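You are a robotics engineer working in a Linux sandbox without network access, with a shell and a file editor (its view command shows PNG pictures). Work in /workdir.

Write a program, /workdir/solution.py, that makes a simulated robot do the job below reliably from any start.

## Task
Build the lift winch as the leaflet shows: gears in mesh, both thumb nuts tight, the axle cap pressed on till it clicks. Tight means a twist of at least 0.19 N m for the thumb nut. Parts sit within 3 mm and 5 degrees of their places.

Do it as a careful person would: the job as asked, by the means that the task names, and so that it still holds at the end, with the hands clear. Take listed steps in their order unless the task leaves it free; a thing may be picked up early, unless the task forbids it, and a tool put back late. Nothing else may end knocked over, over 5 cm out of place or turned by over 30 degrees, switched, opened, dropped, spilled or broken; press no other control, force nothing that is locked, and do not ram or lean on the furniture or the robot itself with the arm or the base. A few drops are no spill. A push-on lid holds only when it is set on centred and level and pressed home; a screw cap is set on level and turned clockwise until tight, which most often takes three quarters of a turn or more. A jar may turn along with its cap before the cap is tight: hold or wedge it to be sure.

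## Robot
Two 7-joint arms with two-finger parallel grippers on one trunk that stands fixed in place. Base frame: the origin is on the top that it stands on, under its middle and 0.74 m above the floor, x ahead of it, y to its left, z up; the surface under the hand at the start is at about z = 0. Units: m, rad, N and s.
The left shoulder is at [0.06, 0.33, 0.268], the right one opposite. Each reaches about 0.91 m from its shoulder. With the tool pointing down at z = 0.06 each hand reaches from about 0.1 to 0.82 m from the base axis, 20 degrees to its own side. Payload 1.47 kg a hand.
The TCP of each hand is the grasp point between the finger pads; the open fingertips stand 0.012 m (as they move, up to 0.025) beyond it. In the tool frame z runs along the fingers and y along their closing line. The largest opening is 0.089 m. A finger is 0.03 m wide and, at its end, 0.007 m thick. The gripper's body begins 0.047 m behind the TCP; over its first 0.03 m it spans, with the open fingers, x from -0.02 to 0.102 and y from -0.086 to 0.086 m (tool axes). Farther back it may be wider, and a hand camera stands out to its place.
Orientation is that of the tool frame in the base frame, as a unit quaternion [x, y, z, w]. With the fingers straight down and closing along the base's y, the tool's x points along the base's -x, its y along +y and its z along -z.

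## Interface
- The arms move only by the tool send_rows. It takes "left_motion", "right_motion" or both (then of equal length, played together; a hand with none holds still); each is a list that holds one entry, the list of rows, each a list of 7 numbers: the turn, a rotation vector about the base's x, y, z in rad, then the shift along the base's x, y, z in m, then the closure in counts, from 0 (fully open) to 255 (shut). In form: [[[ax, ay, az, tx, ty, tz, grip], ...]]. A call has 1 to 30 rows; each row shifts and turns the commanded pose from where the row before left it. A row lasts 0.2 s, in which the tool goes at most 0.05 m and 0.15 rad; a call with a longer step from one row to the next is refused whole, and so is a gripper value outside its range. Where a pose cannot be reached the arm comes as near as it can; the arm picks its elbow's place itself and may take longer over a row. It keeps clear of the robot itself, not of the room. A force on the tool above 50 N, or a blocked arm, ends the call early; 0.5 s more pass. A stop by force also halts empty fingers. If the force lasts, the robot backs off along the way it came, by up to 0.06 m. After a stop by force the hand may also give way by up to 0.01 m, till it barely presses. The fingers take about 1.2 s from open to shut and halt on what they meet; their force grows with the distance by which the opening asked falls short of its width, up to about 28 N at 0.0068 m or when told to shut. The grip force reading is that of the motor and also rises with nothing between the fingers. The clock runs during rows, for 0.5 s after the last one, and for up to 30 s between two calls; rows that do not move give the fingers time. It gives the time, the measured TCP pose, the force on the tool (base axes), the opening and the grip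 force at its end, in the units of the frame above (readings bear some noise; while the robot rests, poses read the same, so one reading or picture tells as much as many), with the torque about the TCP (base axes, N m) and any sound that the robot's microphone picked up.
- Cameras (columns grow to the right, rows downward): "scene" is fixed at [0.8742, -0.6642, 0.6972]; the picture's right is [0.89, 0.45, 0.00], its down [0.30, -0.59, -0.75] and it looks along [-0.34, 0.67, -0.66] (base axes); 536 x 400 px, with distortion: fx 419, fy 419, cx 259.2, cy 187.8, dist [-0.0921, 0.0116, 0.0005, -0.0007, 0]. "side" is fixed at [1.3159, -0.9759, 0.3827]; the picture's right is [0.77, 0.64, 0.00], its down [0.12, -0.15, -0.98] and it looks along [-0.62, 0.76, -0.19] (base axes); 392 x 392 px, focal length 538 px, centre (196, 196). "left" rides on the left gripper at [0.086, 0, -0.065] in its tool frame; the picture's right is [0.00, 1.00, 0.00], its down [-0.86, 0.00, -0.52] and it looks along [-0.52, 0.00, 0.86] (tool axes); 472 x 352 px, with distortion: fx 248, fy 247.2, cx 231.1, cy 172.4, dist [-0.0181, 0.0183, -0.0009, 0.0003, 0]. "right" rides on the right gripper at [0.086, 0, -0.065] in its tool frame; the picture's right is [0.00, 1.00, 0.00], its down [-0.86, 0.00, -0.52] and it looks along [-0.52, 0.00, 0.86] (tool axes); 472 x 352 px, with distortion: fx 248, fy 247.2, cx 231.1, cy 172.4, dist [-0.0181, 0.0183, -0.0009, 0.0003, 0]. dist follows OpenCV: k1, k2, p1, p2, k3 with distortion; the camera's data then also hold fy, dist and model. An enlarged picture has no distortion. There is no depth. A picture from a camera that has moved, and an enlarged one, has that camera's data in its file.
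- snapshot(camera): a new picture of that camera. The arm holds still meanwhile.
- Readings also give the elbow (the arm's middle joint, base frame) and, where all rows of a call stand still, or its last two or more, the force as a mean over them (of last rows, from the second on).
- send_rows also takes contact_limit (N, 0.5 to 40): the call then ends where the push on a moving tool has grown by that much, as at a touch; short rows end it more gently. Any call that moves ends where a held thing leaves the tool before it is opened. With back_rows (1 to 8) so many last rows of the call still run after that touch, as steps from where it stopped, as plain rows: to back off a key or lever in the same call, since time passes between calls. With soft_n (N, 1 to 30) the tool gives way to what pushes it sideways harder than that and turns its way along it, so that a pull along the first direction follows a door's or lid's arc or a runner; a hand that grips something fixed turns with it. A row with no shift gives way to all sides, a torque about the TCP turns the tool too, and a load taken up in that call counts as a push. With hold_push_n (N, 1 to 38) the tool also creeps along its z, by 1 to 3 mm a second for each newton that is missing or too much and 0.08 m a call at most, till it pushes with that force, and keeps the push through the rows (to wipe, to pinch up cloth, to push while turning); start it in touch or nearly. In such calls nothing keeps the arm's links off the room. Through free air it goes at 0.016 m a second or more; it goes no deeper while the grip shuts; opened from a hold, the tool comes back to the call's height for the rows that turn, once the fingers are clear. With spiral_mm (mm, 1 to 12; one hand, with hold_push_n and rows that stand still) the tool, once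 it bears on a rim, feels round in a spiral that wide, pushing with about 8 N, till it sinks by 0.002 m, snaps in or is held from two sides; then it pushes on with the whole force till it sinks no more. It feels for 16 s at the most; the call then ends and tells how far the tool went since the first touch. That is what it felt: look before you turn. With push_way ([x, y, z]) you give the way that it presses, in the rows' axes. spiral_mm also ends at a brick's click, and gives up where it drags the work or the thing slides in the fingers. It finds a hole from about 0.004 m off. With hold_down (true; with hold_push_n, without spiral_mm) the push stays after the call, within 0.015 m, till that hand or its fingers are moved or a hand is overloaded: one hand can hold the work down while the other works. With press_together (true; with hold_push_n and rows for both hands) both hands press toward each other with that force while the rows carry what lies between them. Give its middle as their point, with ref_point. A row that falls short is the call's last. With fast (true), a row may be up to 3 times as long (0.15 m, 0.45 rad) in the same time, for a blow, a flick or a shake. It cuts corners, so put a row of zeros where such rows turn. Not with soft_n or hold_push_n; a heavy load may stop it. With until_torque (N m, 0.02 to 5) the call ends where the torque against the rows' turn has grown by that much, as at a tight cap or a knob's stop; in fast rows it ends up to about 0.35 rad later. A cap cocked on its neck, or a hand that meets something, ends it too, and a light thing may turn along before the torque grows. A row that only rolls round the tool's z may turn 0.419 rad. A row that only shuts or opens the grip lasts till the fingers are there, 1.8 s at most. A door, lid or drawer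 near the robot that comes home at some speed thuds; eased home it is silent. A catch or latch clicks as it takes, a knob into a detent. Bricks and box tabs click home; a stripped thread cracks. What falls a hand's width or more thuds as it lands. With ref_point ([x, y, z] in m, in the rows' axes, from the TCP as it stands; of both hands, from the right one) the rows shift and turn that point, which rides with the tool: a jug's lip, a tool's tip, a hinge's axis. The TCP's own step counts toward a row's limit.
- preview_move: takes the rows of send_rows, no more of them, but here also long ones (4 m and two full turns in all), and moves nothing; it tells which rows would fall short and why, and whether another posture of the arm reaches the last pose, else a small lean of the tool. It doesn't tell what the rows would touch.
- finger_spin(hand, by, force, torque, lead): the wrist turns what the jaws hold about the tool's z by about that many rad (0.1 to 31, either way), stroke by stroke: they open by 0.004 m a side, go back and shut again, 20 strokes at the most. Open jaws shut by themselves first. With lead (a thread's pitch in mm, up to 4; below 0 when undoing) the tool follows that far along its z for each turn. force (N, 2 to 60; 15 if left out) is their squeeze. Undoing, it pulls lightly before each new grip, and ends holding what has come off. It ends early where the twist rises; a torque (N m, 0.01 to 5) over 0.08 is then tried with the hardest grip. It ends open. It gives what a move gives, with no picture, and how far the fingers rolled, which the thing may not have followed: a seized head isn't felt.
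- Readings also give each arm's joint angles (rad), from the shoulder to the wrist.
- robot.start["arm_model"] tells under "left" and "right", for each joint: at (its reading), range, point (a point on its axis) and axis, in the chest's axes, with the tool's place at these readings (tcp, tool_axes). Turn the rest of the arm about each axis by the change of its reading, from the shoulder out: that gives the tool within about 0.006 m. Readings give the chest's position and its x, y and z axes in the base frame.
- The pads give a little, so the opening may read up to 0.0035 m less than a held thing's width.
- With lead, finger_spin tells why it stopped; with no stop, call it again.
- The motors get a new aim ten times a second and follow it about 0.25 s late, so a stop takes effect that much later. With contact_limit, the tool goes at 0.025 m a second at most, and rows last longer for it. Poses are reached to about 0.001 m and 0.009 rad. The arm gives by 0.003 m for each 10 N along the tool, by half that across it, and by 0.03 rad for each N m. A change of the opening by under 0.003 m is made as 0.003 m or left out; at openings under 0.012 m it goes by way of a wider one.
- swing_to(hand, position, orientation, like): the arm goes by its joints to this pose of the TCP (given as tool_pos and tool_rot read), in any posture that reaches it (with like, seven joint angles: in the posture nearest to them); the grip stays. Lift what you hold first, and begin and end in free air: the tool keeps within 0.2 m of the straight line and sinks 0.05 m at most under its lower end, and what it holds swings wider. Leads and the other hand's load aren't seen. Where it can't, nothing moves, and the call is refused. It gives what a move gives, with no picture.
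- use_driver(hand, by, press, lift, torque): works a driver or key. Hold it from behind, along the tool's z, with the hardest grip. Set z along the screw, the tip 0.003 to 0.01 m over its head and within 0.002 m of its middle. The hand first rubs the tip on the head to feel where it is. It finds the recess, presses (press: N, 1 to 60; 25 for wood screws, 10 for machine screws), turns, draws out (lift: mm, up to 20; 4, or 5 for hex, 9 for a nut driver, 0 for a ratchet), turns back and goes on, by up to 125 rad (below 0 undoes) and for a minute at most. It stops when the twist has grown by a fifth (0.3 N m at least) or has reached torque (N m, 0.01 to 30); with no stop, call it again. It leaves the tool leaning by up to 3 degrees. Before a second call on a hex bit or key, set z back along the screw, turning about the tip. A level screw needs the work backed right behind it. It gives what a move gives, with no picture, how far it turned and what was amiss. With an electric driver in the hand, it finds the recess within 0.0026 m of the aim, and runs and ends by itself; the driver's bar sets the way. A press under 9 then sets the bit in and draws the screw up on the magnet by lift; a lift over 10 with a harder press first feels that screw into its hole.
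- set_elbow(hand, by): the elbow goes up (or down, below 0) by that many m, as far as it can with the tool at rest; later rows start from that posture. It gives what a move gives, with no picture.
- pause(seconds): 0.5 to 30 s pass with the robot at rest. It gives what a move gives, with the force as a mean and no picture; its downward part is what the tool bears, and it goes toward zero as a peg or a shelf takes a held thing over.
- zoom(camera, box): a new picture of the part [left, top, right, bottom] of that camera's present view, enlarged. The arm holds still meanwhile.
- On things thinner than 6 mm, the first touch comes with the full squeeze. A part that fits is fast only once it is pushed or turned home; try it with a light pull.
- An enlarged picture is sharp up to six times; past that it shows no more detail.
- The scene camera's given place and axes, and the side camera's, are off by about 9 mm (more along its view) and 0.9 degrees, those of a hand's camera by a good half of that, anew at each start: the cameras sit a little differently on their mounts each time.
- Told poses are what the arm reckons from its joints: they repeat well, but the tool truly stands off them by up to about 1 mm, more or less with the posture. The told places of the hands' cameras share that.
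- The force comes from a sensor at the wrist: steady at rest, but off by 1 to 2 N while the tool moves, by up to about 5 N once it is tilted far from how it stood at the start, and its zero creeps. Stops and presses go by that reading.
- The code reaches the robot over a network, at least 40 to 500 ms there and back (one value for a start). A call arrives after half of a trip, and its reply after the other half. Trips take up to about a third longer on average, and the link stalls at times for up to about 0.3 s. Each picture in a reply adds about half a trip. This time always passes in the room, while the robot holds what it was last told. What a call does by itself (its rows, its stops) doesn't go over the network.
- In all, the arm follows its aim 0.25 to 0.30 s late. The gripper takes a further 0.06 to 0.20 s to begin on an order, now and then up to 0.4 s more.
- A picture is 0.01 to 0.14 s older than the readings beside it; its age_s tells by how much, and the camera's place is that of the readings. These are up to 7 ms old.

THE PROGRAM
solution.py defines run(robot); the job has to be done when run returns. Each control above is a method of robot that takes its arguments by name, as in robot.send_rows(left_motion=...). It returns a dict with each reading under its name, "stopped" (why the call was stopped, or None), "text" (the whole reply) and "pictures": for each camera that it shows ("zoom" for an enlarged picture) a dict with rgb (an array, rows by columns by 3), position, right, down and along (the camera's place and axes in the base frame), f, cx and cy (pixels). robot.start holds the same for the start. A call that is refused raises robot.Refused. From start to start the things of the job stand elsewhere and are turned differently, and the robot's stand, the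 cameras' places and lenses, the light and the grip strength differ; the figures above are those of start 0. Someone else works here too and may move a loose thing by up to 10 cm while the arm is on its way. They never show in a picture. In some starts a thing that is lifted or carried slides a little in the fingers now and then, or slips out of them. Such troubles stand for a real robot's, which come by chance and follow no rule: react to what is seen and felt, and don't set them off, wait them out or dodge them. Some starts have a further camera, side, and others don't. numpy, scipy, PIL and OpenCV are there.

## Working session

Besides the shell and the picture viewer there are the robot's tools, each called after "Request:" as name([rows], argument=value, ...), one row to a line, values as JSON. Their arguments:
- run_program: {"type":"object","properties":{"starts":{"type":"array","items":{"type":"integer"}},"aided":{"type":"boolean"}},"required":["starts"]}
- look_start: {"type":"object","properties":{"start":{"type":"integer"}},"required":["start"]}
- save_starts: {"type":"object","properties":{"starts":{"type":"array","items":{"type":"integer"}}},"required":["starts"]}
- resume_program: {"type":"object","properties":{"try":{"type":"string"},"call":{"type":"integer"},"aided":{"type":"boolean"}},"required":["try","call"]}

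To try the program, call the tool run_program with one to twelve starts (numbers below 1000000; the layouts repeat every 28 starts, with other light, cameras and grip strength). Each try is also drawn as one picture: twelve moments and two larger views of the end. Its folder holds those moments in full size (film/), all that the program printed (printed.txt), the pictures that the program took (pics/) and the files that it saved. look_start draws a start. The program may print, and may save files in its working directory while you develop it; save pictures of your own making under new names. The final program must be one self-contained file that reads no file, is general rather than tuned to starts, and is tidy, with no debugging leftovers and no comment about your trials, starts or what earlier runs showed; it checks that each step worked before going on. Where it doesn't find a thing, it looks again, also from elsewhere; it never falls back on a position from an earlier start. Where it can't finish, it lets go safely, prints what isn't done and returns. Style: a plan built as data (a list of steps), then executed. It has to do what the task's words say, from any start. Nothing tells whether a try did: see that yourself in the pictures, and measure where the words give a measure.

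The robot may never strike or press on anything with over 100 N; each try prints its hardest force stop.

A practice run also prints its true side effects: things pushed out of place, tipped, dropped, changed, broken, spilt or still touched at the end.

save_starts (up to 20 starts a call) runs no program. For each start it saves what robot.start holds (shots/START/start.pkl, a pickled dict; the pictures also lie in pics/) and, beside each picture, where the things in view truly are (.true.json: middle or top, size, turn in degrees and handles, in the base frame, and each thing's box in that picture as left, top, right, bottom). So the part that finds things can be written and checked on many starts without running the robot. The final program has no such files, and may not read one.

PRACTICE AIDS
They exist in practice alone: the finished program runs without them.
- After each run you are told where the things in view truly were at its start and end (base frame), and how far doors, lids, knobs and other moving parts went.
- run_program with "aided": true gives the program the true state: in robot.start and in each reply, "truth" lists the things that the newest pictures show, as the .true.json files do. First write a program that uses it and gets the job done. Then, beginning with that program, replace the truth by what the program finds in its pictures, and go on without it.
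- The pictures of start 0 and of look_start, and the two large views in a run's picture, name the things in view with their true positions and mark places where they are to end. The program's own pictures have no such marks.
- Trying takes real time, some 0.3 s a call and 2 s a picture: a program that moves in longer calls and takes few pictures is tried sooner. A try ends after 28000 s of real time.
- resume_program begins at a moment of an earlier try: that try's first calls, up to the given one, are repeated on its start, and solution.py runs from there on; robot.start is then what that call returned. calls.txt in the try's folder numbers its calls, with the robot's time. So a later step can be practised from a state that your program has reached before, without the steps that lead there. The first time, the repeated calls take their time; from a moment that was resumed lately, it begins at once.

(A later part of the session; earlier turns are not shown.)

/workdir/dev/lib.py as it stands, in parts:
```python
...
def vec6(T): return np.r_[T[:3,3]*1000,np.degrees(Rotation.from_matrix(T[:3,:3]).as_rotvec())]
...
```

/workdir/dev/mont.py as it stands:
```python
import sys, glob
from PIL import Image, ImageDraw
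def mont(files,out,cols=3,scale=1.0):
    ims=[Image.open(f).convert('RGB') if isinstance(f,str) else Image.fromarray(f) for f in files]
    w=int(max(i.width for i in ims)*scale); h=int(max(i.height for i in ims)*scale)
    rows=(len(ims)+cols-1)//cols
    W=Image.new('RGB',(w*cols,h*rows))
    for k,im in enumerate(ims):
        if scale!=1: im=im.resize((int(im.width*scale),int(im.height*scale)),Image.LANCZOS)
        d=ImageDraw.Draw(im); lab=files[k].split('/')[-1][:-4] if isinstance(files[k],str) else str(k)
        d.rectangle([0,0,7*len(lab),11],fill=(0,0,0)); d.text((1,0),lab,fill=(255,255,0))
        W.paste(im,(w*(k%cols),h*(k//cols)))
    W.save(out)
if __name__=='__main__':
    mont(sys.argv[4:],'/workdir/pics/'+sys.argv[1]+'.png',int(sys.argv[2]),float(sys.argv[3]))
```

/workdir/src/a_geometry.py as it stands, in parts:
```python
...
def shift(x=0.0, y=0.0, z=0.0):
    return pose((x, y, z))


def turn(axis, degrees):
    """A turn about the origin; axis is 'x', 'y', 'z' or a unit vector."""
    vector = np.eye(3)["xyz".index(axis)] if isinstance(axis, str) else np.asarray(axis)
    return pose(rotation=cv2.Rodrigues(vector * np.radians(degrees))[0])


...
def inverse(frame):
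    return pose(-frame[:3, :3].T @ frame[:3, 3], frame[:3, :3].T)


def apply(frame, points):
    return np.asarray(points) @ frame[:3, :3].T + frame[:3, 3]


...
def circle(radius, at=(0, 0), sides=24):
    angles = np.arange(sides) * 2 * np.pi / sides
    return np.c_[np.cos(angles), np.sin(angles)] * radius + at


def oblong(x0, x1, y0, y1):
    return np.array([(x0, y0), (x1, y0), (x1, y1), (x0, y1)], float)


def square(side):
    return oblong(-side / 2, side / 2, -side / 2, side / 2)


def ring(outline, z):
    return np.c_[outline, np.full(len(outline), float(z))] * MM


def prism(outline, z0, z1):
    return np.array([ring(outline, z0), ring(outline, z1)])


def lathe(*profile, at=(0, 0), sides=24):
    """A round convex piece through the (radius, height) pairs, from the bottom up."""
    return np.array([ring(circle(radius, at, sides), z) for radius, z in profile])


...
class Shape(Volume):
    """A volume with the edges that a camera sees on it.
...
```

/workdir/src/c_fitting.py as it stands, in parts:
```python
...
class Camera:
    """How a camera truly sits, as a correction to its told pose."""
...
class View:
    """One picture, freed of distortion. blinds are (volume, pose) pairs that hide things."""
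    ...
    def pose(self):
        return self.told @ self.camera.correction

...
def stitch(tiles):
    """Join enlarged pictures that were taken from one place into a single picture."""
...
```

Request:
run_program(starts=[0,2,3,4,5,8,9,10,11,12,13], aided=true)

```text
start 0: the program ran to its end; ended at 64 s after 64 calls; force stops 0; side effects: none; picture: runs/009_start0/film.png
truly, at the start (base frame, m): winch base middle [0.45, -0.11, 0.06], turned -179.0 degrees; double gear middle [0.605, -0.274, 0.023], turned -161.0 degrees; drive pinion middle [0.386, -0.007, 0.049], turned -17.0 degrees; brass collar middle [0.54, -0.279, 0.018], turned -64.0 degrees; drum gear middle [0.395, -0.238, 0.021], turned -105.0 degrees; string drum middle [0.529, -0.361, 0.026], turned -44.0 degrees; white spacer middle [0.45, 0.246, 0.026], turned 76.0 degrees; black pillar middle [0.483, 0.064, 0.038], turned -155.0 degrees; black pillar middle [0.628, 0.22, 0.038], turned 118.0 degrees; top plate middle [0.6, -0.07, 0.025], turned 90.0 degrees; winch crank middle [0.671, -0.347, 0.029], turned -9.0 degrees; thumb nut middle [0.697, 0.036, 0.006], turned -135.0 degrees; thumb nut middle [0.457, 0.335, 0.006], turned 160.0 degrees; axle cap middle [0.635, 0.138, 0.019], turned 48.0 degrees; winch leaflet middle [0.221, -0.077, 0.133], turned 93.0 degrees; winch project board middle [0.525, -0.07, 0.011], turned 90.0 degrees
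truly, at the end (base frame, m): winch base middle [0.45, -0.11, 0.06], turned -179.0 degrees; double gear middle [0.605, -0.274, 0.023], turned -161.0 degrees; drive pinion middle [0.386, -0.007, 0.049], turned -17.0 degrees; brass collar middle [0.54, -0.279, 0.018], turned -64.0 degrees; drum gear middle [0.395, -0.238, 0.021], turned -105.0 degrees; string drum middle [0.529, -0.361, 0.026], turned -44.0 degrees; white spacer middle [0.45, 0.246, 0.026], turned 76.0 degrees; black pillar middle [0.483, 0.064, 0.038], turned -155.0 degrees; black pillar middle [0.628, 0.22, 0.038], turned 118.0 degrees; top plate middle [0.6, -0.07, 0.025], turned 90.0 degrees; winch crank middle [0.671, -0.347, 0.029], turned -9.0 degrees; thumb nut middle [0.697, 0.036, 0.006], turned -135.0 degrees; thumb nut middle [0.457, 0.335, 0.006], turned 160.0 degrees; axle cap middle [0.635, 0.138, 0.019], turned 48.0 degrees; winch project board middle [0.525, -0.07, 0.011], turned 90.0 degrees; winch leaflet middle [0.221, -0.077, 0.133], turned 93.0 degrees

start 2: the program ran to its end; ended at 82 s after 64 calls; force stops 0; side effects: none; picture: runs/009_start2/film.png
truly, at the start (base frame, m): winch base middle [0.465, -0.07, 0.061], turned 90.0 degrees; double gear middle [0.339, -0.331, 0.011], turned -149.0 degrees; drive pinion middle [0.36, -0.173, 0.037], turned 119.0 degrees; brass collar middle [0.651, -0.006, 0.018], turned -120.0 degrees; drum gear middle [0.429, -0.283, 0.021], turned 145.0 degrees; string drum middle [0.555, -0.415, 0.021], turned 107.0 degrees; white spacer middle [0.618, 0.163, 0.026], turned 74.0 degrees; black pillar middle [0.411, 0.11, 0.038], turned -178.0 degrees; black pillar middle [0.449, 0.29, 0.008], turned 177.0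 degrees; top plate middle [0.6, -0.07, 0.025], turned 90.0 degrees; winch crank middle [0.579, -0.296, 0.029], turned 90.0 degrees; thumb nut middle [0.557, 0.095, 0.018], turned 90.0 degrees; thumb nut middle [0.505, 0.173, 0.018], turned -31.0 degrees; axle cap middle [0.494, 0.063, 0.019], turned 62.0 degrees; winch project board middle [0.525, -0.07, 0.011], turned 90.0 degrees; winch leaflet middle [0.209, -0.062, 0.133], turned 90.0 degrees
truly, at the end (base frame, m): winch base middle [0.465, -0.07, 0.061], turned 90.0 degrees; double gear middle [0.339, -0.331, 0.011], turned -149.0 degrees; drive pinion middle [0.36, -0.173, 0.037], turned 119.0 degrees; brass collar middle [0.651, -0.006, 0.018], turned -120.0 degrees; drum gear middle [0.429, -0.283, 0.021], turned 145.0 degrees; string drum middle [0.555, -0.415, 0.021], turned 107.0 degrees; white spacer middle [0.618, 0.163, 0.026], turned 74.0 degrees; black pillar middle [0.411, 0.11, 0.038], turned -178.0 degrees; black pillar middle [0.449, 0.29, 0.008], turned 177.0 degrees; top plate middle [0.6, -0.07, 0.025], turned 90.0 degrees; winch crank middle [0.579, -0.296, 0.029], turned 90.0 degrees; thumb nut middle [0.557, 0.095, 0.018], turned 90.0 degrees; thumb nut middle [0.505, 0.173, 0.018], turned -31.0 degrees; axle cap middle [0.494, 0.063, 0.019], turned 62.0 degrees; winch project board middle [0.525, -0.07, 0.011], turned 90.0 degrees; winch leaflet middle [0.21, -0.063, 0.133], turned 90.0 degrees

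start 3: the program ran to its end; ended at 64 s after 64 calls; force stops 0; side effects: none; picture: runs/009_start3/film.png
truly, at the start (base frame, m): winch base middle [0.465, -0.07, 0.061], turned 90.0 degrees; double gear middle [0.581, -0.332, 0.023], turned 76.0 degrees; drive pinion middle [0.668, -0.043, 0.049], turned -56.0 degrees; brass collar middle [0.598, -0.209, 0.018], turned 80.0 degrees; drum gear middle [0.35, -0.339, 0.015], turned -39.0 degrees; string drum middle [0.56, -0.425, 0.014], turned -29.0 degrees; white spacer middle [0.609, 0.191, 0.026], turned 136.0 degrees; black pillar middle [0.359, 0.058, 0.026], turned -157.0 degrees; black pillar middle [0.362, 0.227, 0.026], turned 58.0 degrees; top plate middle [0.6, -0.07, 0.025], turned 90.0 degrees; winch crank middle [0.658, -0.366, 0.029], turned -172.0 degrees; thumb nut middle [0.568, 0.137, 0.018], turned -18.0 degrees; thumb nut middle [0.351, 0.17, 0.006], turned 69.0 degrees; axle cap middle [0.614, 0.07, 0.019], turned -79.0 degrees; winch project board middle [0.525, -0.07, 0.011], turned 90.0 degrees; winch leaflet middle [0.219, -0.056, 0.133], turned 90.0 degrees
truly, at the end (base frame, m): winch base middle [0.465, -0.07, 0.061], turned 90.0 degrees; double gear middle [0.581, -0.332, 0.023], turned 76.0 degrees; drive pinion middle [0.668, -0.043, 0.049], turned -56.0 degrees; brass collar middle [0.598, -0.209, 0.018], turned 80.0 degrees; drum gear middle [0.35, -0.339, 0.015], turned -39.0 degrees; string drum middle [0.56, -0.425, 0.014], turned -29.0 degrees; white spacer middle [0.609, 0.191, 0.026], turned 136.0 degrees; black pillar middle [0.359, 0.058, 0.026], turned -157.0 degrees; black pillar middle [0.362, 0.227, 0.026], turned 58.0 degrees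; top plate middle [0.6, -0.07, 0.025], turned 90.0 degrees; winch crank middle [0.658, -0.366, 0.029], turned -172.0 degrees; thumb nut middle [0.568, 0.137, 0.018], turned -18.0 degrees; thumb nut middle [0.351, 0.17, 0.006], turned 69.0 degrees; axle cap middle [0.614, 0.07, 0.019], turned -79.0 degrees; winch project board middle [0.525, -0.07, 0.011], turned 90.0 degrees; winch leaflet middle [0.219, -0.056, 0.133], turned 90.0 degrees

start 4: the program ran to its end; ended at 51 s after 64 calls; force stops 0; side effects: none; picture: runs/009_start4/film.png
truly, at the start (base frame, m): winch base middle [0.497, -0.037, 0.061], turned -77.0 degrees; double gear middle [0.525, -0.297, 0.023], turned -11.0 degrees; drive pinion middle [0.555, -0.24, 0.049], turned 86.0 degrees; brass collar middle [0.438, -0.251, 0.018], turned 27.0 degrees; drum gear middle [0.399, -0.365, 0.021], turned 116.0 degrees; string drum middle [0.546, -0.399, 0.026], turned 167.0 degrees; white spacer middle [0.481, 0.153, 0.026], turned -11.0 degrees; black pillar middle [0.383, 0.06, 0.038], turned 59.0 degrees; black pillar middle [0.403, 0.246, 0.038], turned -128.0 degrees; top plate middle [0.6, -0.07, 0.025], turned 90.0 degrees; winch crank middle [0.63, -0.295, 0.029], turned 49.0 degrees; thumb nut middle [0.685, 0.01, 0.01], turned 89.0 degrees; thumb nut middle [0.351, 0.222, 0.006], turned 32.0 degrees; axle cap middle [0.69, 0.152, 0.007], turned -2.0 degrees; winch leaflet middle [0.196, 0.021, 0.133], turned 94.0 degrees; winch project board middle [0.525, -0.07, 0.011], turned 90.0 degrees
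truly, at the end (base frame, m): winch base middle [0.497, -0.037, 0.061], turned -77.0 degrees; double gear middle [0.525, -0.297, 0.023], turned -11.0 degrees; drive pinion middle [0.555, -0.24, 0.049], turned 86.0 degrees; brass collar middle [0.438, -0.251, 0.018], turned 27.0 degrees; drum gear middle [0.399, -0.365, 0.021], turned 116.0 degrees; string drum middle [0.546, -0.399, 0.026], turned 167.0 degrees; white spacer middle [0.481, 0.153, 0.026], turned -11.0 degrees; black pillar middle [0.383, 0.06, 0.038], turned 59.0 degrees; black pillar middle [0.403, 0.246, 0.038], turned -128.0 degrees; top plate middle [0.6, -0.07, 0.025], turned 90.0 degrees; winch crank middle [0.63, -0.295, 0.029], turned 49.0 degrees; thumb nut middle [0.685, 0.01, 0.01], turned 89.0 degrees; thumb nut middle [0.351, 0.222, 0.006], turned 32.0 degrees; axle cap middle [0.69, 0.152, 0.007], turned -2.0 degrees; winch project board middle [0.525, -0.07, 0.011], turned 90.0 degrees; winch leaflet middle [0.208, 0.025, 0.133], turned 91.0 degrees

start 5: the program ran to its end; ended at 57 s after 64 calls; force stops 0; side effects: none; picture: runs/009_start5/film.png
truly, at the start (base frame, m): winch base middle [0.388, -0.055, 0.059], turned -90.0 degrees; double gear middle [0.493, -0.027, 0.023], turned -80.0 degrees; drive pinion middle [0.666, -0.174, 0.049], turned 152.0 degrees; brass collar middle [0.461, -0.259, 0.018], turned -113.0 degrees; drum gear middle [0.408, -0.302, 0.021], turned 10.0 degrees; string drum middle [0.54, -0.328, 0.026], turned 4.0 degrees; white spacer middle [0.472, 0.161, 0.026], turned -95.0 degrees; black pillar middle [0.398, 0.13, 0.038], turned -180.0 degrees; black pillar middle [0.53, 0.169, 0.038], turned 150.0 degrees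; top plate middle [0.6, -0.07, 0.025], turned 90.0 degrees; winch crank middle [0.569, -0.248, 0.029], turned 142.0 degrees; thumb nut middle [0.56, 0.088, 0.018], turned 92.0 degrees; thumb nut middle [0.559, 0.322, 0.006], turned 53.0 degrees; axle cap middle [0.537, 0.043, 0.019], turned -107.0 degrees; winch project board middle [0.525, -0.07, 0.011], turned 90.0 degrees; winch leaflet middle [0.199, -0.012, 0.133], turned 81.0 degrees
truly, at the end (base frame, m): winch base middle [0.388, -0.055, 0.059], turned -90.0 degrees; double gear middle [0.493, -0.027, 0.023], turned -80.0 degrees; drive pinion middle [0.666, -0.174, 0.049], turned 152.0 degrees; brass collar middle [0.461, -0.259, 0.018], turned -113.0 degrees; drum gear middle [0.408, -0.302, 0.021], turned 10.0 degrees; string drum middle [0.54, -0.328, 0.026], turned 4.0 degrees; white spacer middle [0.472, 0.161, 0.026], turned -95.0 degrees; black pillar middle [0.398, 0.13, 0.038], turned -180.0 degrees; black pillar middle [0.53, 0.169, 0.038], turned 150.0 degrees; top plate middle [0.6, -0.07, 0.025], turned 90.0 degrees; winch crank middle [0.569, -0.248, 0.029], turned 142.0 degrees; thumb nut middle [0.56, 0.088, 0.018], turned 92.0 degrees; thumb nut middle [0.559, 0.322, 0.006], turned 53.0 degrees; axle cap middle [0.537, 0.043, 0.019], turned -107.0 degrees; winch leaflet middle [0.21, -0.012, 0.133], turned 83.0 degrees; winch project board middle [0.525, -0.07, 0.011], turned 90.0 degrees

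start 8: the program ran to its end; ended at 58 s after 64 calls; force stops 0; side effects: none; picture: runs/009_start8/film.png
truly, at the start (base frame, m): winch base middle [0.465, -0.07, 0.061], turned 90.0 degrees; double gear middle [0.403, -0.243, 0.023], turned 11.0 degrees; drive pinion middle [0.378, -0.068, 0.049], turned -45.0 degrees; brass collar middle [0.271, -0.367, 0.006], turned 111.0 degrees; drum gear middle [0.588, -0.263, 0.021], turned 68.0 degrees; string drum middle [0.539, -0.337, 0.026], turned 23.0 degrees; white spacer middle [0.473, 0.245, 0.026], turned -130.0 degrees; black pillar middle [0.44, 0.121, 0.038], turned -97.0 degrees; black pillar middle [0.602, 0.205, 0.038], turned -129.0 degrees; top plate middle [0.6, -0.07, 0.025], turned 90.0 degrees; winch crank middle [0.674, -0.347, 0.029], turned 135.0 degrees; thumb nut middle [0.552, 0.086, 0.018], turned 131.0 degrees; thumb nut middle [0.516, 0.314, 0.006], turned 112.0 degrees; axle cap middle [0.693, 0.153, 0.007], turned 79.0 degrees; winch leaflet middle [0.198, 0.016, 0.133], turned 81.0 degrees; winch project board middle [0.525, -0.07, 0.011], turned 90.0 degrees
truly, at the end (base frame, m): winch base middle [0.465, -0.07, 0.061], turned 90.0 degrees; double gear middle [0.403, -0.243, 0.023], turned 11.0 degrees; drive pinion middle [0.378, -0.068, 0.049], turned -45.0 degrees; brass collar middle [0.271, -0.367, 0.006], turned 111.0 degrees; drum gear middle [0.588, -0.263, 0.021], turned 68.0 degrees; string drum middle [0.539, -0.337, 0.026], turned 23.0 degrees; white spacer middle [0.473, 0.245, 0.026], turned -130.0 degrees; black pillar middle [0.44, 0.121, 0.038], turned -97.0 degrees; black pillar middle [0.602, 0.205, 0.038], turned -129.0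 degrees; top plate middle [0.6, -0.07, 0.025], turned 90.0 degrees; winch crank middle [0.674, -0.347, 0.029], turned 135.0 degrees; thumb nut middle [0.552, 0.086, 0.018], turned 131.0 degrees; thumb nut middle [0.516, 0.314, 0.006], turned 112.0 degrees; axle cap middle [0.693, 0.153, 0.007], turned 79.0 degrees; winch project board middle [0.525, -0.07, 0.011], turned 90.0 degrees; winch leaflet middle [0.198, 0.016, 0.133], turned 81.0 degrees

start 9: the program ran to its end; ended at 57 s after 64 calls; force stops 0; side effects: none; picture: runs/009_start9/film.png
truly, at the start (base frame, m): winch base middle [0.44, -0.11, 0.061], turned -123.0 degrees; double gear middle [0.45, -0.277, 0.023], turned 147.0 degrees; drive pinion middle [0.472, -0.358, 0.049], turned -129.0 degrees; brass collar middle [0.682, -0.155, 0.007], turned 89.0 degrees; drum gear middle [0.354, -0.331, 0.015], turned -58.0 degrees; string drum middle [0.549, -0.423, 0.014], turned -123.0 degrees; white spacer middle [0.443, 0.282, 0.014], turned -41.0 degrees; black pillar middle [0.476, 0.074, 0.038], turned 60.0 degrees; black pillar middle [0.378, 0.202, 0.038], turned 4.0 degrees; top plate middle [0.6, -0.07, 0.025], turned 90.0 degrees; winch crank middle [0.655, -0.274, 0.029], turned -120.0 degrees; thumb nut middle [0.688, -0.055, 0.006], turned -148.0 degrees; thumb nut middle [0.367, 0.159, 0.011], turned -156.0 degrees; axle cap middle [0.612, 0.07, 0.019], turned 78.0 degrees; winch project board middle [0.525, -0.07, 0.011], turned 90.0 degrees; winch leaflet middle [0.198, -0.047, 0.133], turned 80.0 degrees
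truly, at the end (base frame, m): winch base middle [0.44, -0.11, 0.061], turned -123.0 degrees; double gear middle [0.45, -0.277, 0.023], turned 147.0 degrees; drive pinion middle [0.472, -0.358, 0.049], turned -129.0 degrees; brass collar middle [0.682, -0.155, 0.007], turned 89.0 degrees; drum gear middle [0.354, -0.331, 0.015], turned -58.0 degrees; string drum middle [0.549, -0.423, 0.014], turned -123.0 degrees; white spacer middle [0.443, 0.282, 0.014], turned -41.0 degrees; black pillar middle [0.476, 0.074, 0.038], turned 60.0 degrees; black pillar middle [0.378, 0.202, 0.038], turned 4.0 degrees; top plate middle [0.6, -0.07, 0.025], turned 90.0 degrees; winch crank middle [0.655, -0.274, 0.029], turned -120.0 degrees; thumb nut middle [0.688, -0.055, 0.006], turned -148.0 degrees; thumb nut middle [0.367, 0.159, 0.011], turned -156.0 degrees; axle cap middle [0.612, 0.07, 0.019], turned 78.0 degrees; winch project board middle [0.525, -0.07, 0.011], turned 90.0 degrees; winch leaflet middle [0.221, -0.061, 0.133], turned 87.0 degrees

start 10: the program ran to its end; ended at 77 s after 64 calls; force stops 0; side effects: none; picture: runs/009_start10/film.png
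truly, at the start (base frame, m): winch base middle [0.465, -0.07, 0.061], turned 90.0 degrees; double gear middle [0.388, -0.244, 0.023], turned -104.0 degrees; drive pinion middle [0.563, -0.268, 0.049], turned -92.0 degrees; brass collar middle [0.38, -0.331, 0.018], turned -1.0 degrees; drum gear middle [0.466, -0.326, 0.021], turned -65.0 degrees; string drum middle [0.554, -0.384, 0.026], turned 155.0 degrees; white spacer middle [0.442, 0.275, 0.007], turned -5.0 degrees; black pillar middle [0.383, 0.114, 0.038], turned -169.0 degrees; black pillar middle [0.47, 0.173, 0.038], turned -175.0 degrees; top plate middle [0.6, -0.07, 0.025], turned 90.0 degrees; winch crank middle [0.631, -0.341, 0.029], turned 142.0 degrees; thumb nut middle [0.67, 0.055, 0.018], turned 36.0 degrees; thumb nut middle [0.354, 0.206, 0.006], turned -61.0 degrees; axle cap middle [0.697, -0.015, 0.007], turned 13.0 degrees; winch leaflet middle [0.223, -0.074, 0.133], turned 87.0 degrees; winch project board middle [0.525, -0.07, 0.011], turned 90.0 degrees
truly, at the end (base frame, m): winch base middle [0.465, -0.07, 0.061], turned 90.0 degrees; double gear middle [0.388, -0.244, 0.023], turned -104.0 degrees; drive pinion middle [0.563, -0.268, 0.049], turned -92.0 degrees; brass collar middle [0.38, -0.331, 0.018], turned -1.0 degrees; drum gear middle [0.466, -0.326, 0.021], turned -65.0 degrees; string drum middle [0.554, -0.384, 0.026], turned 155.0 degrees; white spacer middle [0.442, 0.275, 0.007], turned -5.0 degrees; black pillar middle [0.383, 0.114, 0.038], turned -169.0 degrees; black pillar middle [0.47, 0.173, 0.038], turned -175.0 degrees; top plate middle [0.6, -0.07, 0.025], turned 90.0 degrees; winch crank middle [0.631, -0.341, 0.029], turned 142.0 degrees;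 thumb nut middle [0.67, 0.055, 0.018], turned 36.0 degrees; thumb nut middle [0.354, 0.206, 0.006], turned -61.0 degrees; axle cap middle [0.697, -0.015, 0.007], turned 13.0 degrees; winch project board middle [0.525, -0.07, 0.011], turned 90.0 degrees; winch leaflet middle [0.223, -0.074, 0.133], turned 87.0 degrees

start 11: the program ran to its end; ended at 67 s after 64 calls; force stops 0; side effects: none; picture: runs/009_start11/film.png
truly, at the start (base frame, m): winch base middle [0.465, -0.07, 0.061], turned 90.0 degrees; double gear middle [0.642, -0.222, 0.023], turned 109.0 degrees; drive pinion middle [0.39, 0.019, 0.049], turned 167.0 degrees; brass collar middle [0.36, -0.137, 0.006], turned 61.0 degrees; drum gear middle [0.378, -0.334, 0.021], turned -5.0 degrees; string drum middle [0.526, -0.384, 0.026], turned -160.0 degrees; white spacer middle [0.598, 0.216, 0.026], turned 179.0 degrees; black pillar middle [0.461, 0.075, 0.038], turned -166.0 degrees; black pillar middle [0.347, 0.2, 0.026], turned 46.0 degrees; top plate middle [0.6, -0.07, 0.025], turned 90.0 degrees; winch crank middle [0.686, -0.348, 0.026], turned 157.0 degrees; thumb nut middle [0.565, 0.14, 0.018], turned -88.0 degrees; thumb nut middle [0.665, 0.152, 0.018], turned 175.0 degrees; axle cap middle [0.67, 0.1, 0.019], turned 42.0 degrees; winch leaflet middle [0.208, -0.044, 0.133], turned 88.0 degrees; winch project board middle [0.525, -0.07, 0.011], turned 90.0 degrees
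truly, at the end (base frame, m): winch base middle [0.465, -0.07, 0.061], turned 90.0 degrees; double gear middle [0.642, -0.222, 0.023], turned 109.0 degrees; drive pinion middle [0.39, 0.019, 0.049], turned 167.0 degrees; brass collar middle [0.36, -0.137, 0.006], turned 61.0 degrees; drum gear middle [0.378, -0.334, 0.021], turned -5.0 degrees; string drum middle [0.526, -0.384, 0.026], turned -160.0 degrees; white spacer middle [0.598, 0.216, 0.026], turned 179.0 degrees; black pillar middle [0.461, 0.075, 0.038], turned -166.0 degrees; black pillar middle [0.347, 0.2, 0.026], turned 46.0 degrees; top plate middle [0.6, -0.07, 0.025], turned 90.0 degrees; winch crank middle [0.686, -0.348, 0.026], turned 157.0 degrees; thumb nut middle [0.565, 0.14, 0.018], turned -88.0 degrees; thumb nut middle [0.665, 0.152, 0.018], turned 175.0 degrees; axle cap middle [0.67, 0.1, 0.019], turned 42.0 degrees; winch project board middle [0.525, -0.07, 0.011], turned 90.0 degrees; winch leaflet middle [0.213, -0.048, 0.133], turned 89.0 degrees

start 12: the program ran to its end; ended at 48 s after 64 calls; force stops 0; side effects: none; picture: runs/009_start12/film.png
truly, at the start (base frame, m): winch base middle [0.463, -0.15, 0.061], turned -178.0 degrees; double gear middle [0.438, -0.049, 0.023], turned 83.0 degrees; drive pinion middle [0.651, -0.236, 0.049], turned -113.0 degrees; brass collar middle [0.659, -0.325, 0.018], turned -13.0 degrees; drum gear middle [0.452, -0.364, 0.021], turned -108.0 degrees; string drum middle [0.523, -0.37, 0.026], turned -10.0 degrees; white spacer middle [0.357, 0.253, 0.014], turned 176.0 degrees; black pillar middle [0.478, 0.116, 0.038], turned -83.0 degrees; black pillar middle [0.461, 0.22, 0.038], turned 41.0 degrees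; top plate middle [0.6, -0.07, 0.025], turned 90.0 degrees; winch crank middle [0.688, -0.125, 0.025], turned 143.0 degrees; thumb nut middle [0.551, 0.103, 0.018], turned 60.0 degrees; thumb nut middle [0.351, 0.166, 0.006], turned -97.0 degrees; axle cap middle [0.693, 0.043, 0.007], turned 174.0 degrees; winch leaflet middle [0.232, -0.097, 0.133], turned 92.0 degrees; winch project board middle [0.525, -0.07, 0.011], turned 90.0 degrees
truly, at the end (base frame, m): winch base middle [0.463, -0.15, 0.061], turned -178.0 degrees; double gear middle [0.438, -0.049, 0.023], turned 83.0 degrees; drive pinion middle [0.651, -0.236, 0.049], turned -113.0 degrees; brass collar middle [0.659, -0.325, 0.018], turned -13.0 degrees; drum gear middle [0.452, -0.364, 0.021], turned -108.0 degrees; string drum middle [0.523, -0.37, 0.026], turned -10.0 degrees; white spacer middle [0.357, 0.253, 0.014], turned 176.0 degrees; black pillar middle [0.478, 0.116, 0.038], turned -83.0 degrees; black pillar middle [0.461, 0.22, 0.038], turned 41.0 degrees; top plate middle [0.6, -0.07, 0.025], turned 90.0 degrees; winch crank middle [0.688, -0.125, 0.025], turned 143.0 degrees; thumb nut middle [0.551, 0.103, 0.018], turned 60.0 degrees; thumb nut middle [0.351, 0.166, 0.006], turned -97.0 degrees; axle cap middle [0.693, 0.043, 0.007], turned 174.0 degrees; winch project board middle [0.525, -0.07, 0.011], turned 90.0 degrees; winch leaflet middle [0.232, -0.097, 0.133], turned 92.0 degrees

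start 13: the program ran to its end; ended at 68 s after 64 calls; force stops 0; side effects: none; picture: runs/009_start13/film.png
truly, at the start (base frame, m): winch base middle [0.461, -0.051, 0.061], turned 176.0 degrees; double gear middle [0.403, -0.265, 0.023], turned 113.0 degrees; drive pinion middle [0.607, -0.274, 0.049], turned -65.0 degrees; brass collar middle [0.408, -0.208, 0.018], turned 31.0 degrees; drum gear middle [0.534, -0.284, 0.021], turned 75.0 degrees; string drum middle [0.528, -0.381, 0.026], turned 37.0 degrees; white spacer middle [0.401, 0.199, 0.026], turned 155.0 degrees; black pillar middle [0.355, 0.042, 0.026], turned -145.0 degrees; black pillar middle [0.339, 0.231, 0.008], turned -84.0 degrees; top plate middle [0.6, -0.07, 0.025], turned 90.0 degrees; winch crank middle [0.672, -0.292, 0.029], turned -158.0 degrees; thumb nut middle [0.695, 0.11, 0.006], turned 100.0 degrees; thumb nut middle [0.367, 0.328, 0.006], turned 161.0 degrees; axle cap middle [0.684, -0.035, 0.007], turned 39.0 degrees; winch leaflet middle [0.212, -0.084, 0.133], turned 92.0 degrees; winch project board middle [0.525, -0.07, 0.011], turned 90.0 degrees
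truly, at the end (base frame, m): winch base middle [0.461, -0.051, 0.061], turned 176.0 degrees; double gear middle [0.403, -0.265, 0.023], turned 113.0 degrees; drive pinion middle [0.607, -0.274, 0.049], turned -65.0 degrees; brass collar middle [0.408, -0.208, 0.018], turned 31.0 degrees; drum gear middle [0.534, -0.284, 0.021], turned 75.0 degrees; string drum middle [0.528, -0.381, 0.026], turned 37.0 degrees; white spacer middle [0.401, 0.199, 0.026], turned 155.0 degrees; black pillar middle [0.355, 0.042, 0.026], turned -145.0 degrees; black pillar middle [0.339, 0.231, 0.008], turned -84.0 degrees; top plate middle [0.6, -0.07, 0.025], turned 90.0 degrees; winch crank middle [0.672, -0.292, 0.029], turned -158.0 degrees; thumb nut middle [0.695, 0.11, 0.006], turned 100.0 degrees; thumb nut middle [0.367, 0.328, 0.006], turned 161.0 degrees; axle cap middle [0.684, -0.035, 0.007], turned 39.0 degrees; winch project board middle [0.525, -0.07, 0.011], turned 90.0 degrees; winch leaflet middle [0.212, -0.084, 0.133], turned 92.0 degrees
```

```bash
cd /workdir
cat > src/b_parts.py <<'EOF'


# --------------------------------------------------------------------------------------
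# The kit, in mm. Each part's frame has z along its bore and its origin under that bore.
# --------------------------------------------------------------------------------------

PINS = {"front stud": (-85, 86.4), "yellow": (-36.5, 98), "blue": (0, 72.4),
        "red": (36.5, 72.4), "back stud": (85, 86.4)}  # place along the base, height of the tip
BOARD_TOP = 12 * MM


def bores(radius, low, high, x=0):
    return [(ring(circle(radius, (x, 0)), low), -1), (ring(circle(radius, (x, 0)), high), 1)]


def cylinder(radius, low, high, sides=24):
    return lathe((radius, low), (radius, high), sides=sides)


def tube(radius, height):
    return Shape([cylinder(radius, 0, height)], bores(3.4, 0, height))


def rising_face(half_width, depth):
    """The leaflet's sheet, which leans back from its foot at x = 0."""
    slab = prism(oblong(-4, 0, -half_width, half_width), 0, depth)
    return apply(shift(z=4 * MM) @ turn("y", -35), slab)


BASE = Shape([prism(oblong(-104.2, 104.2, -44.5, 44.5), 0.8, 14)]
             + [lathe((3, 14), (3, top - 1.6), (2, top), at=(x, 0), sides=16) for x, top in PINS.values()],
             [(ring(circle(5.1, (x, -36), 16), 14.2), 1) for x in (-36.5, 0, 36.5)], spacing=4)
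BOARD = Shape([prism(oblong(-150, 150, -330, 330), 0, 12)], spacing=10)
LEAFLET = Shape([rising_face(210, 310)], spacing=10, hulls=[prism(oblong(-195, 0, -210, 210), 0, 4)])
PEG = Shape([lathe((2.5, 0), (2.5, 7), (1.5, 8), sides=12)])


@dataclass(eq=False)
class Kind:
    shape: Shape
    colour: str
    count: int = 1
    height: float = 0
    reversible: bool = False  # fits either way up
    period: float = 0  # the turn about its bore after which it looks the same; 0 if round


KIT = {
    "double gear": Kind(Shape([cylinder(21.5, 0, 10, 48), cylinder(9.5, 10, 22)], bores(3.25, 0, 22),
                              [cylinder(25.8, 0.5, 9), cylinder(13.8, 10, 21)]), "blue", height=22),
    "drum gear": Kind(Shape([cylinder(21.5, 0, 10, 48), prism(square(11.8), 10, 18)], bores(3.3, 0, 18),
                            [cylinder(25.8, 0.5, 9)]), "red", height=18, period=90),
    "drive pinion": Kind(Shape([cylinder(9.5, 0, 10), cylinder(7, 10, 61), prism(square(9.6), 61, 73)],
                               bores(3.3, 0, 73), [cylinder(13.8, 0.5, 9)]), "gold", height=73, period=90),
    "string drum": Kind(Shape([cylinder(20, 0, 9, 32), cylinder(16.3, 9, 24), cylinder(20, 24, 28, 32)],
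                              [bores(3.5, 0, 28)[1], (ring(square(12.8), 0), -1)]), "brown", height=28),
    "winch crank": Kind(Shape([prism(oblong(-10, 32.8, -9.8, 9.8), 0, 12),
                               lathe((5.4, 12), (5.4, 32.5), (4, 34), at=(27, 0), sides=16)],
                              [(ring(square(10.5), 0), -1), (ring(square(10.5), 12), 1)]),
                        "black", height=12, period=360),
    "top plate": Kind(Shape([prism(oblong(-100, 100, -15, 15), 0, 8)],
                            [mark for name, (x, _) in PINS.items()
                             for mark in bores(7.6 if name == "yellow" else 3.55, 0, 8, x)], spacing=4),
                      "white", height=8, period=360),
    "black pillar": Kind(tube(9, 51), "black", count=2, height=51, reversible=True),
    "thumb nut": Kind(Shape([cylinder(12.3, 1.7, 11)], bores(3.3, 1.7, 11), [cylinder(6, 0, 1.7)]),
                      "gold", count=2, height=11),
    "white spacer": Kind(tube(7, 28), "white", height=28, reversible=True),
    "brass collar": Kind(tube(8, 12), "gold", height=12, reversible=True),
    "axle cap": Kind(Shape([lathe((8, 0), (8, 12), (4.8, 14.5))], [bores(3, 0, 0)[0], (ring(circle(4.8), 14.5), 1)]),
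                     "red", height=14.5),
}
EOF
cat >> dev/lib.py <<'EOF'
TT=pickle.load(open('/workdir/truth.pkl','rb'))
def truth(n,name): return [t for t in TT[n] if t['name']==name]
def logdir(n): return f'/workdir/runs/{"008" if n==6 else "009"}_start{n}'
SETS=[0,2,3,4,5,6,8,9,10,11,12,13]
def load(n,calibrated=True):
    import os
    L=pickle.load(open(logdir(n)+'/log.pkl','rb'))
    cams={h:Camera() for h in('left','right')}
    P=[l for l in L if l['tag']=='pano']
    pan=[View(stitch([l['pic'] for l in P[i:i+6]]),cams[P[i]['cam']]) for i in range(0,len(P),6)]
    cal={h:[View(l['pic'],cams[h]) for l in L if l['tag']=='cal' and l['cam']==h] for h in cams}
    f=f'/workdir/dev/cal{n}.pkl'
    if calibrated:
        c=pickle.load(open(f,'rb'))
        for h in cams: cams[h].correction=c[h]
    return cams,pan,cal
EOF
cd dev; cat > t_cal2.py <<'EOF'
from lib import *
import time
for n in SETS:
    cams,pan,cal=load(n,False)
    t=truth(n,'winch base')[0]; B0=pose((*t['centre'][:2],0.012))@turn('z',t['yaw'])
    out=[];t0=time.time()
    for h in cams:
        B,s=fit(BASE,B0,cal[h],(14,10,7,5,3,1.5,.7),camera=cams[h])
        res=np.array([vec6(inverse(B)@fit(BASE,B,[v],(1.5,.7))[0]) for v in cal[h]])
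        print(n,h,round(s,2),vec6(B).round(1),vec6(cams[h].correction).round(2),np.abs(res).max(0).round(2),round(time.time()-t0,1))
    pickle.dump({h:cams[h].correction for h in cams},open(f'cal{n}.pkl','wb'))
EOF
python3 t_cal2.py
```

```text
0 left 0.59 [ 450.4 -110.    11.     1.1    0.  -178.8] [-3.2  -2.25  5.44 -0.12  0.55  0.11] [0.33 0.15 0.77 0.19 0.07 0.09] 0.2
0 right 0.61 [ 451.3 -109.8   10.4    1.2    0.2 -179.1] [-1.7   0.85 -0.91  0.1   0.28  0.44] [0.36 0.18 0.49 0.08 0.09 0.11] 0.4
2 left 0.59 [465.1 -70.1  11.8  -0.    0.   90. ] [ 4.93  1.24  4.37 -0.21  0.13 -0.23] [0.44 0.46 0.46 0.26 0.14 0.1 ] 0.2
2 right 0.65 [464.4 -69.4  10.1   0.    0.1  90.2] [-2.85  1.81  1.74 -0.13 -0.02  0.34] [0.31 0.11 0.48 0.15 0.09 0.18] 0.4
3 left 0.64 [465.1 -70.8  11.4  -0.    0.2  89.7] [ -5.85  -2.48 -10.19  -0.49  -0.47   0.1 ] [0.26 0.51 0.38 0.18 0.14 0.18] 0.2
3 right 0.63 [464.8 -69.1  10.4   0.1  -0.   89.9] [-2.09 -0.55  7.99  0.38  0.19 -0.08] [0.27 0.13 0.19 0.12 0.07 0.11] 0.3
4 left 0.66 [497.4 -36.8  11.3  -0.1   0.1 -77.1] [-1.9  -2.51 -0.86 -0.16  0.16 -0.64] [0.17 0.16 0.51 0.14 0.17 0.12] 0.2
4 right 0.64 [496.5 -36.9  10.5  -0.1   0.2 -77.5] [-3.31 -1.1  13.26 -0.1   0.22  0.46] [0.15 0.31 0.63 0.16 0.09 0.09] 0.4
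5 left 0.65 [390.6 -55.1  10.6   2.3  -2.4 -89.7] [ 3.   -1.42  4.06  0.15 -0.22  0.39] [0.26 0.1  0.54 0.28 0.16 0.25] 0.2
5 right 0.63 [390.2 -54.4  10.4   2.3  -2.3 -89.5] [-5.46 -5.9  -4.4   0.5   0.86 -0.27] [0.3  0.33 0.52 0.11 0.1  0.09] 0.4
6 left 0.61 [427.7 -78.9  11.4  -0.2   0.  -93.3] [-3.57 -1.13 13.08  0.12 -0.04  0.48] [0.44 0.16 0.36 0.15 0.08 0.06] 0.2
6 right 0.57 [427.5 -79.2  10.7  -0.1   0.  -92.5] [ 2.91 -0.6   6.27  0.05  0.09 -0.72] [0.38 0.35 0.45 0.18 0.23 0.06] 0.3
8 left 0.66 [465.3 -69.5  11.9  -0.    0.   89.9] [ 1.53  1.52  2.83 -0.31 -0.35  0.26] [0.22 0.57 0.54 0.25 0.12 0.12] 0.2
8 right 0.6 [464.6 -70.1  10.7   0.    0.1  90. ] [ 3.49  0.22  4.27  0.05 -0.6   0.36] [0.27 0.33 0.74 0.18 0.07 0.05] 0.3
9 left 0.59 [ 440.2 -109.9   11.8   -0.     0.  -122.4] [-0.48 -0.6  -5.24 -0.16  0.52 -0.07] [0.33 0.24 0.96 0.17 0.07 0.06] 0.2
9 right 0.6 [ 439.1 -109.3   10.9   -0.1    0.  -121.3] [-5.36  3.74  1.86  0.15  0.45 -0.95] [0.93 0.58 0.74 0.29 0.6  0.08] 0.4
10 left 0.61 [465.6 -69.4  10.9  -0.    0.1  89.9] [-1.47  1.76 -1.14  0.12  0.01 -0.2 ] [0.2  0.22 0.27 0.12 0.18 0.07] 0.2
10 right 0.63 [464.4 -69.9  10.5   0.    0.1  90.3] [-1.17  1.33 -4.85  0.03  0.21  0.23] [0.4  0.08 0.45 0.13 0.11 0.04] 0.4
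11 left 0.65 [465.1 -69.8  11.9   0.   -0.1  89.9] [-1.66 -1.98 -3.1  -0.14 -0.27  1.19] [0.66 0.53 0.6  0.22 0.13 0.08] 0.2
11 right 0.7 [465.2 -69.4  10.9   0.   -0.   90.4] [ 5.34 -2.2  -6.97 -0.22  0.37 -0.66] [0.09 0.42 0.46 0.17 0.07 0.16] 0.4
12 left 0.66 [ 462.7 -149.6   11.9   -0.    -0.1 -178.2] [ 1.84  4.61  1.06  0.37 -0.46  0.94] [0.3  0.23 0.73 0.1  0.15 0.11] 0.2
12 right 0.65 [ 463.  -150.5   11.7    0.     0.1 -178.5] [ 2.79 -0.58  8.4  -0.12 -0.55  0.35] [0.55 0.17 1.02 0.12 0.16 0.09] 0.3
13 left 0.66 [460.5 -51.1  11.6   0.1  -0.1 175.7] [ 0.69 -0.27 10.61  0.67 -0.29  0.36] [0.2  0.51 1.1  0.16 0.13 0.14] 0.2
13 right 0.67 [462.  -51.   11.9  -0.1  -0.1 175.7] [ 3.81  2.06  7.92 -0.26 -0.13 -0.59] [0.18 0.32 0.53 0.24 0.08 0.07] 0.3
```

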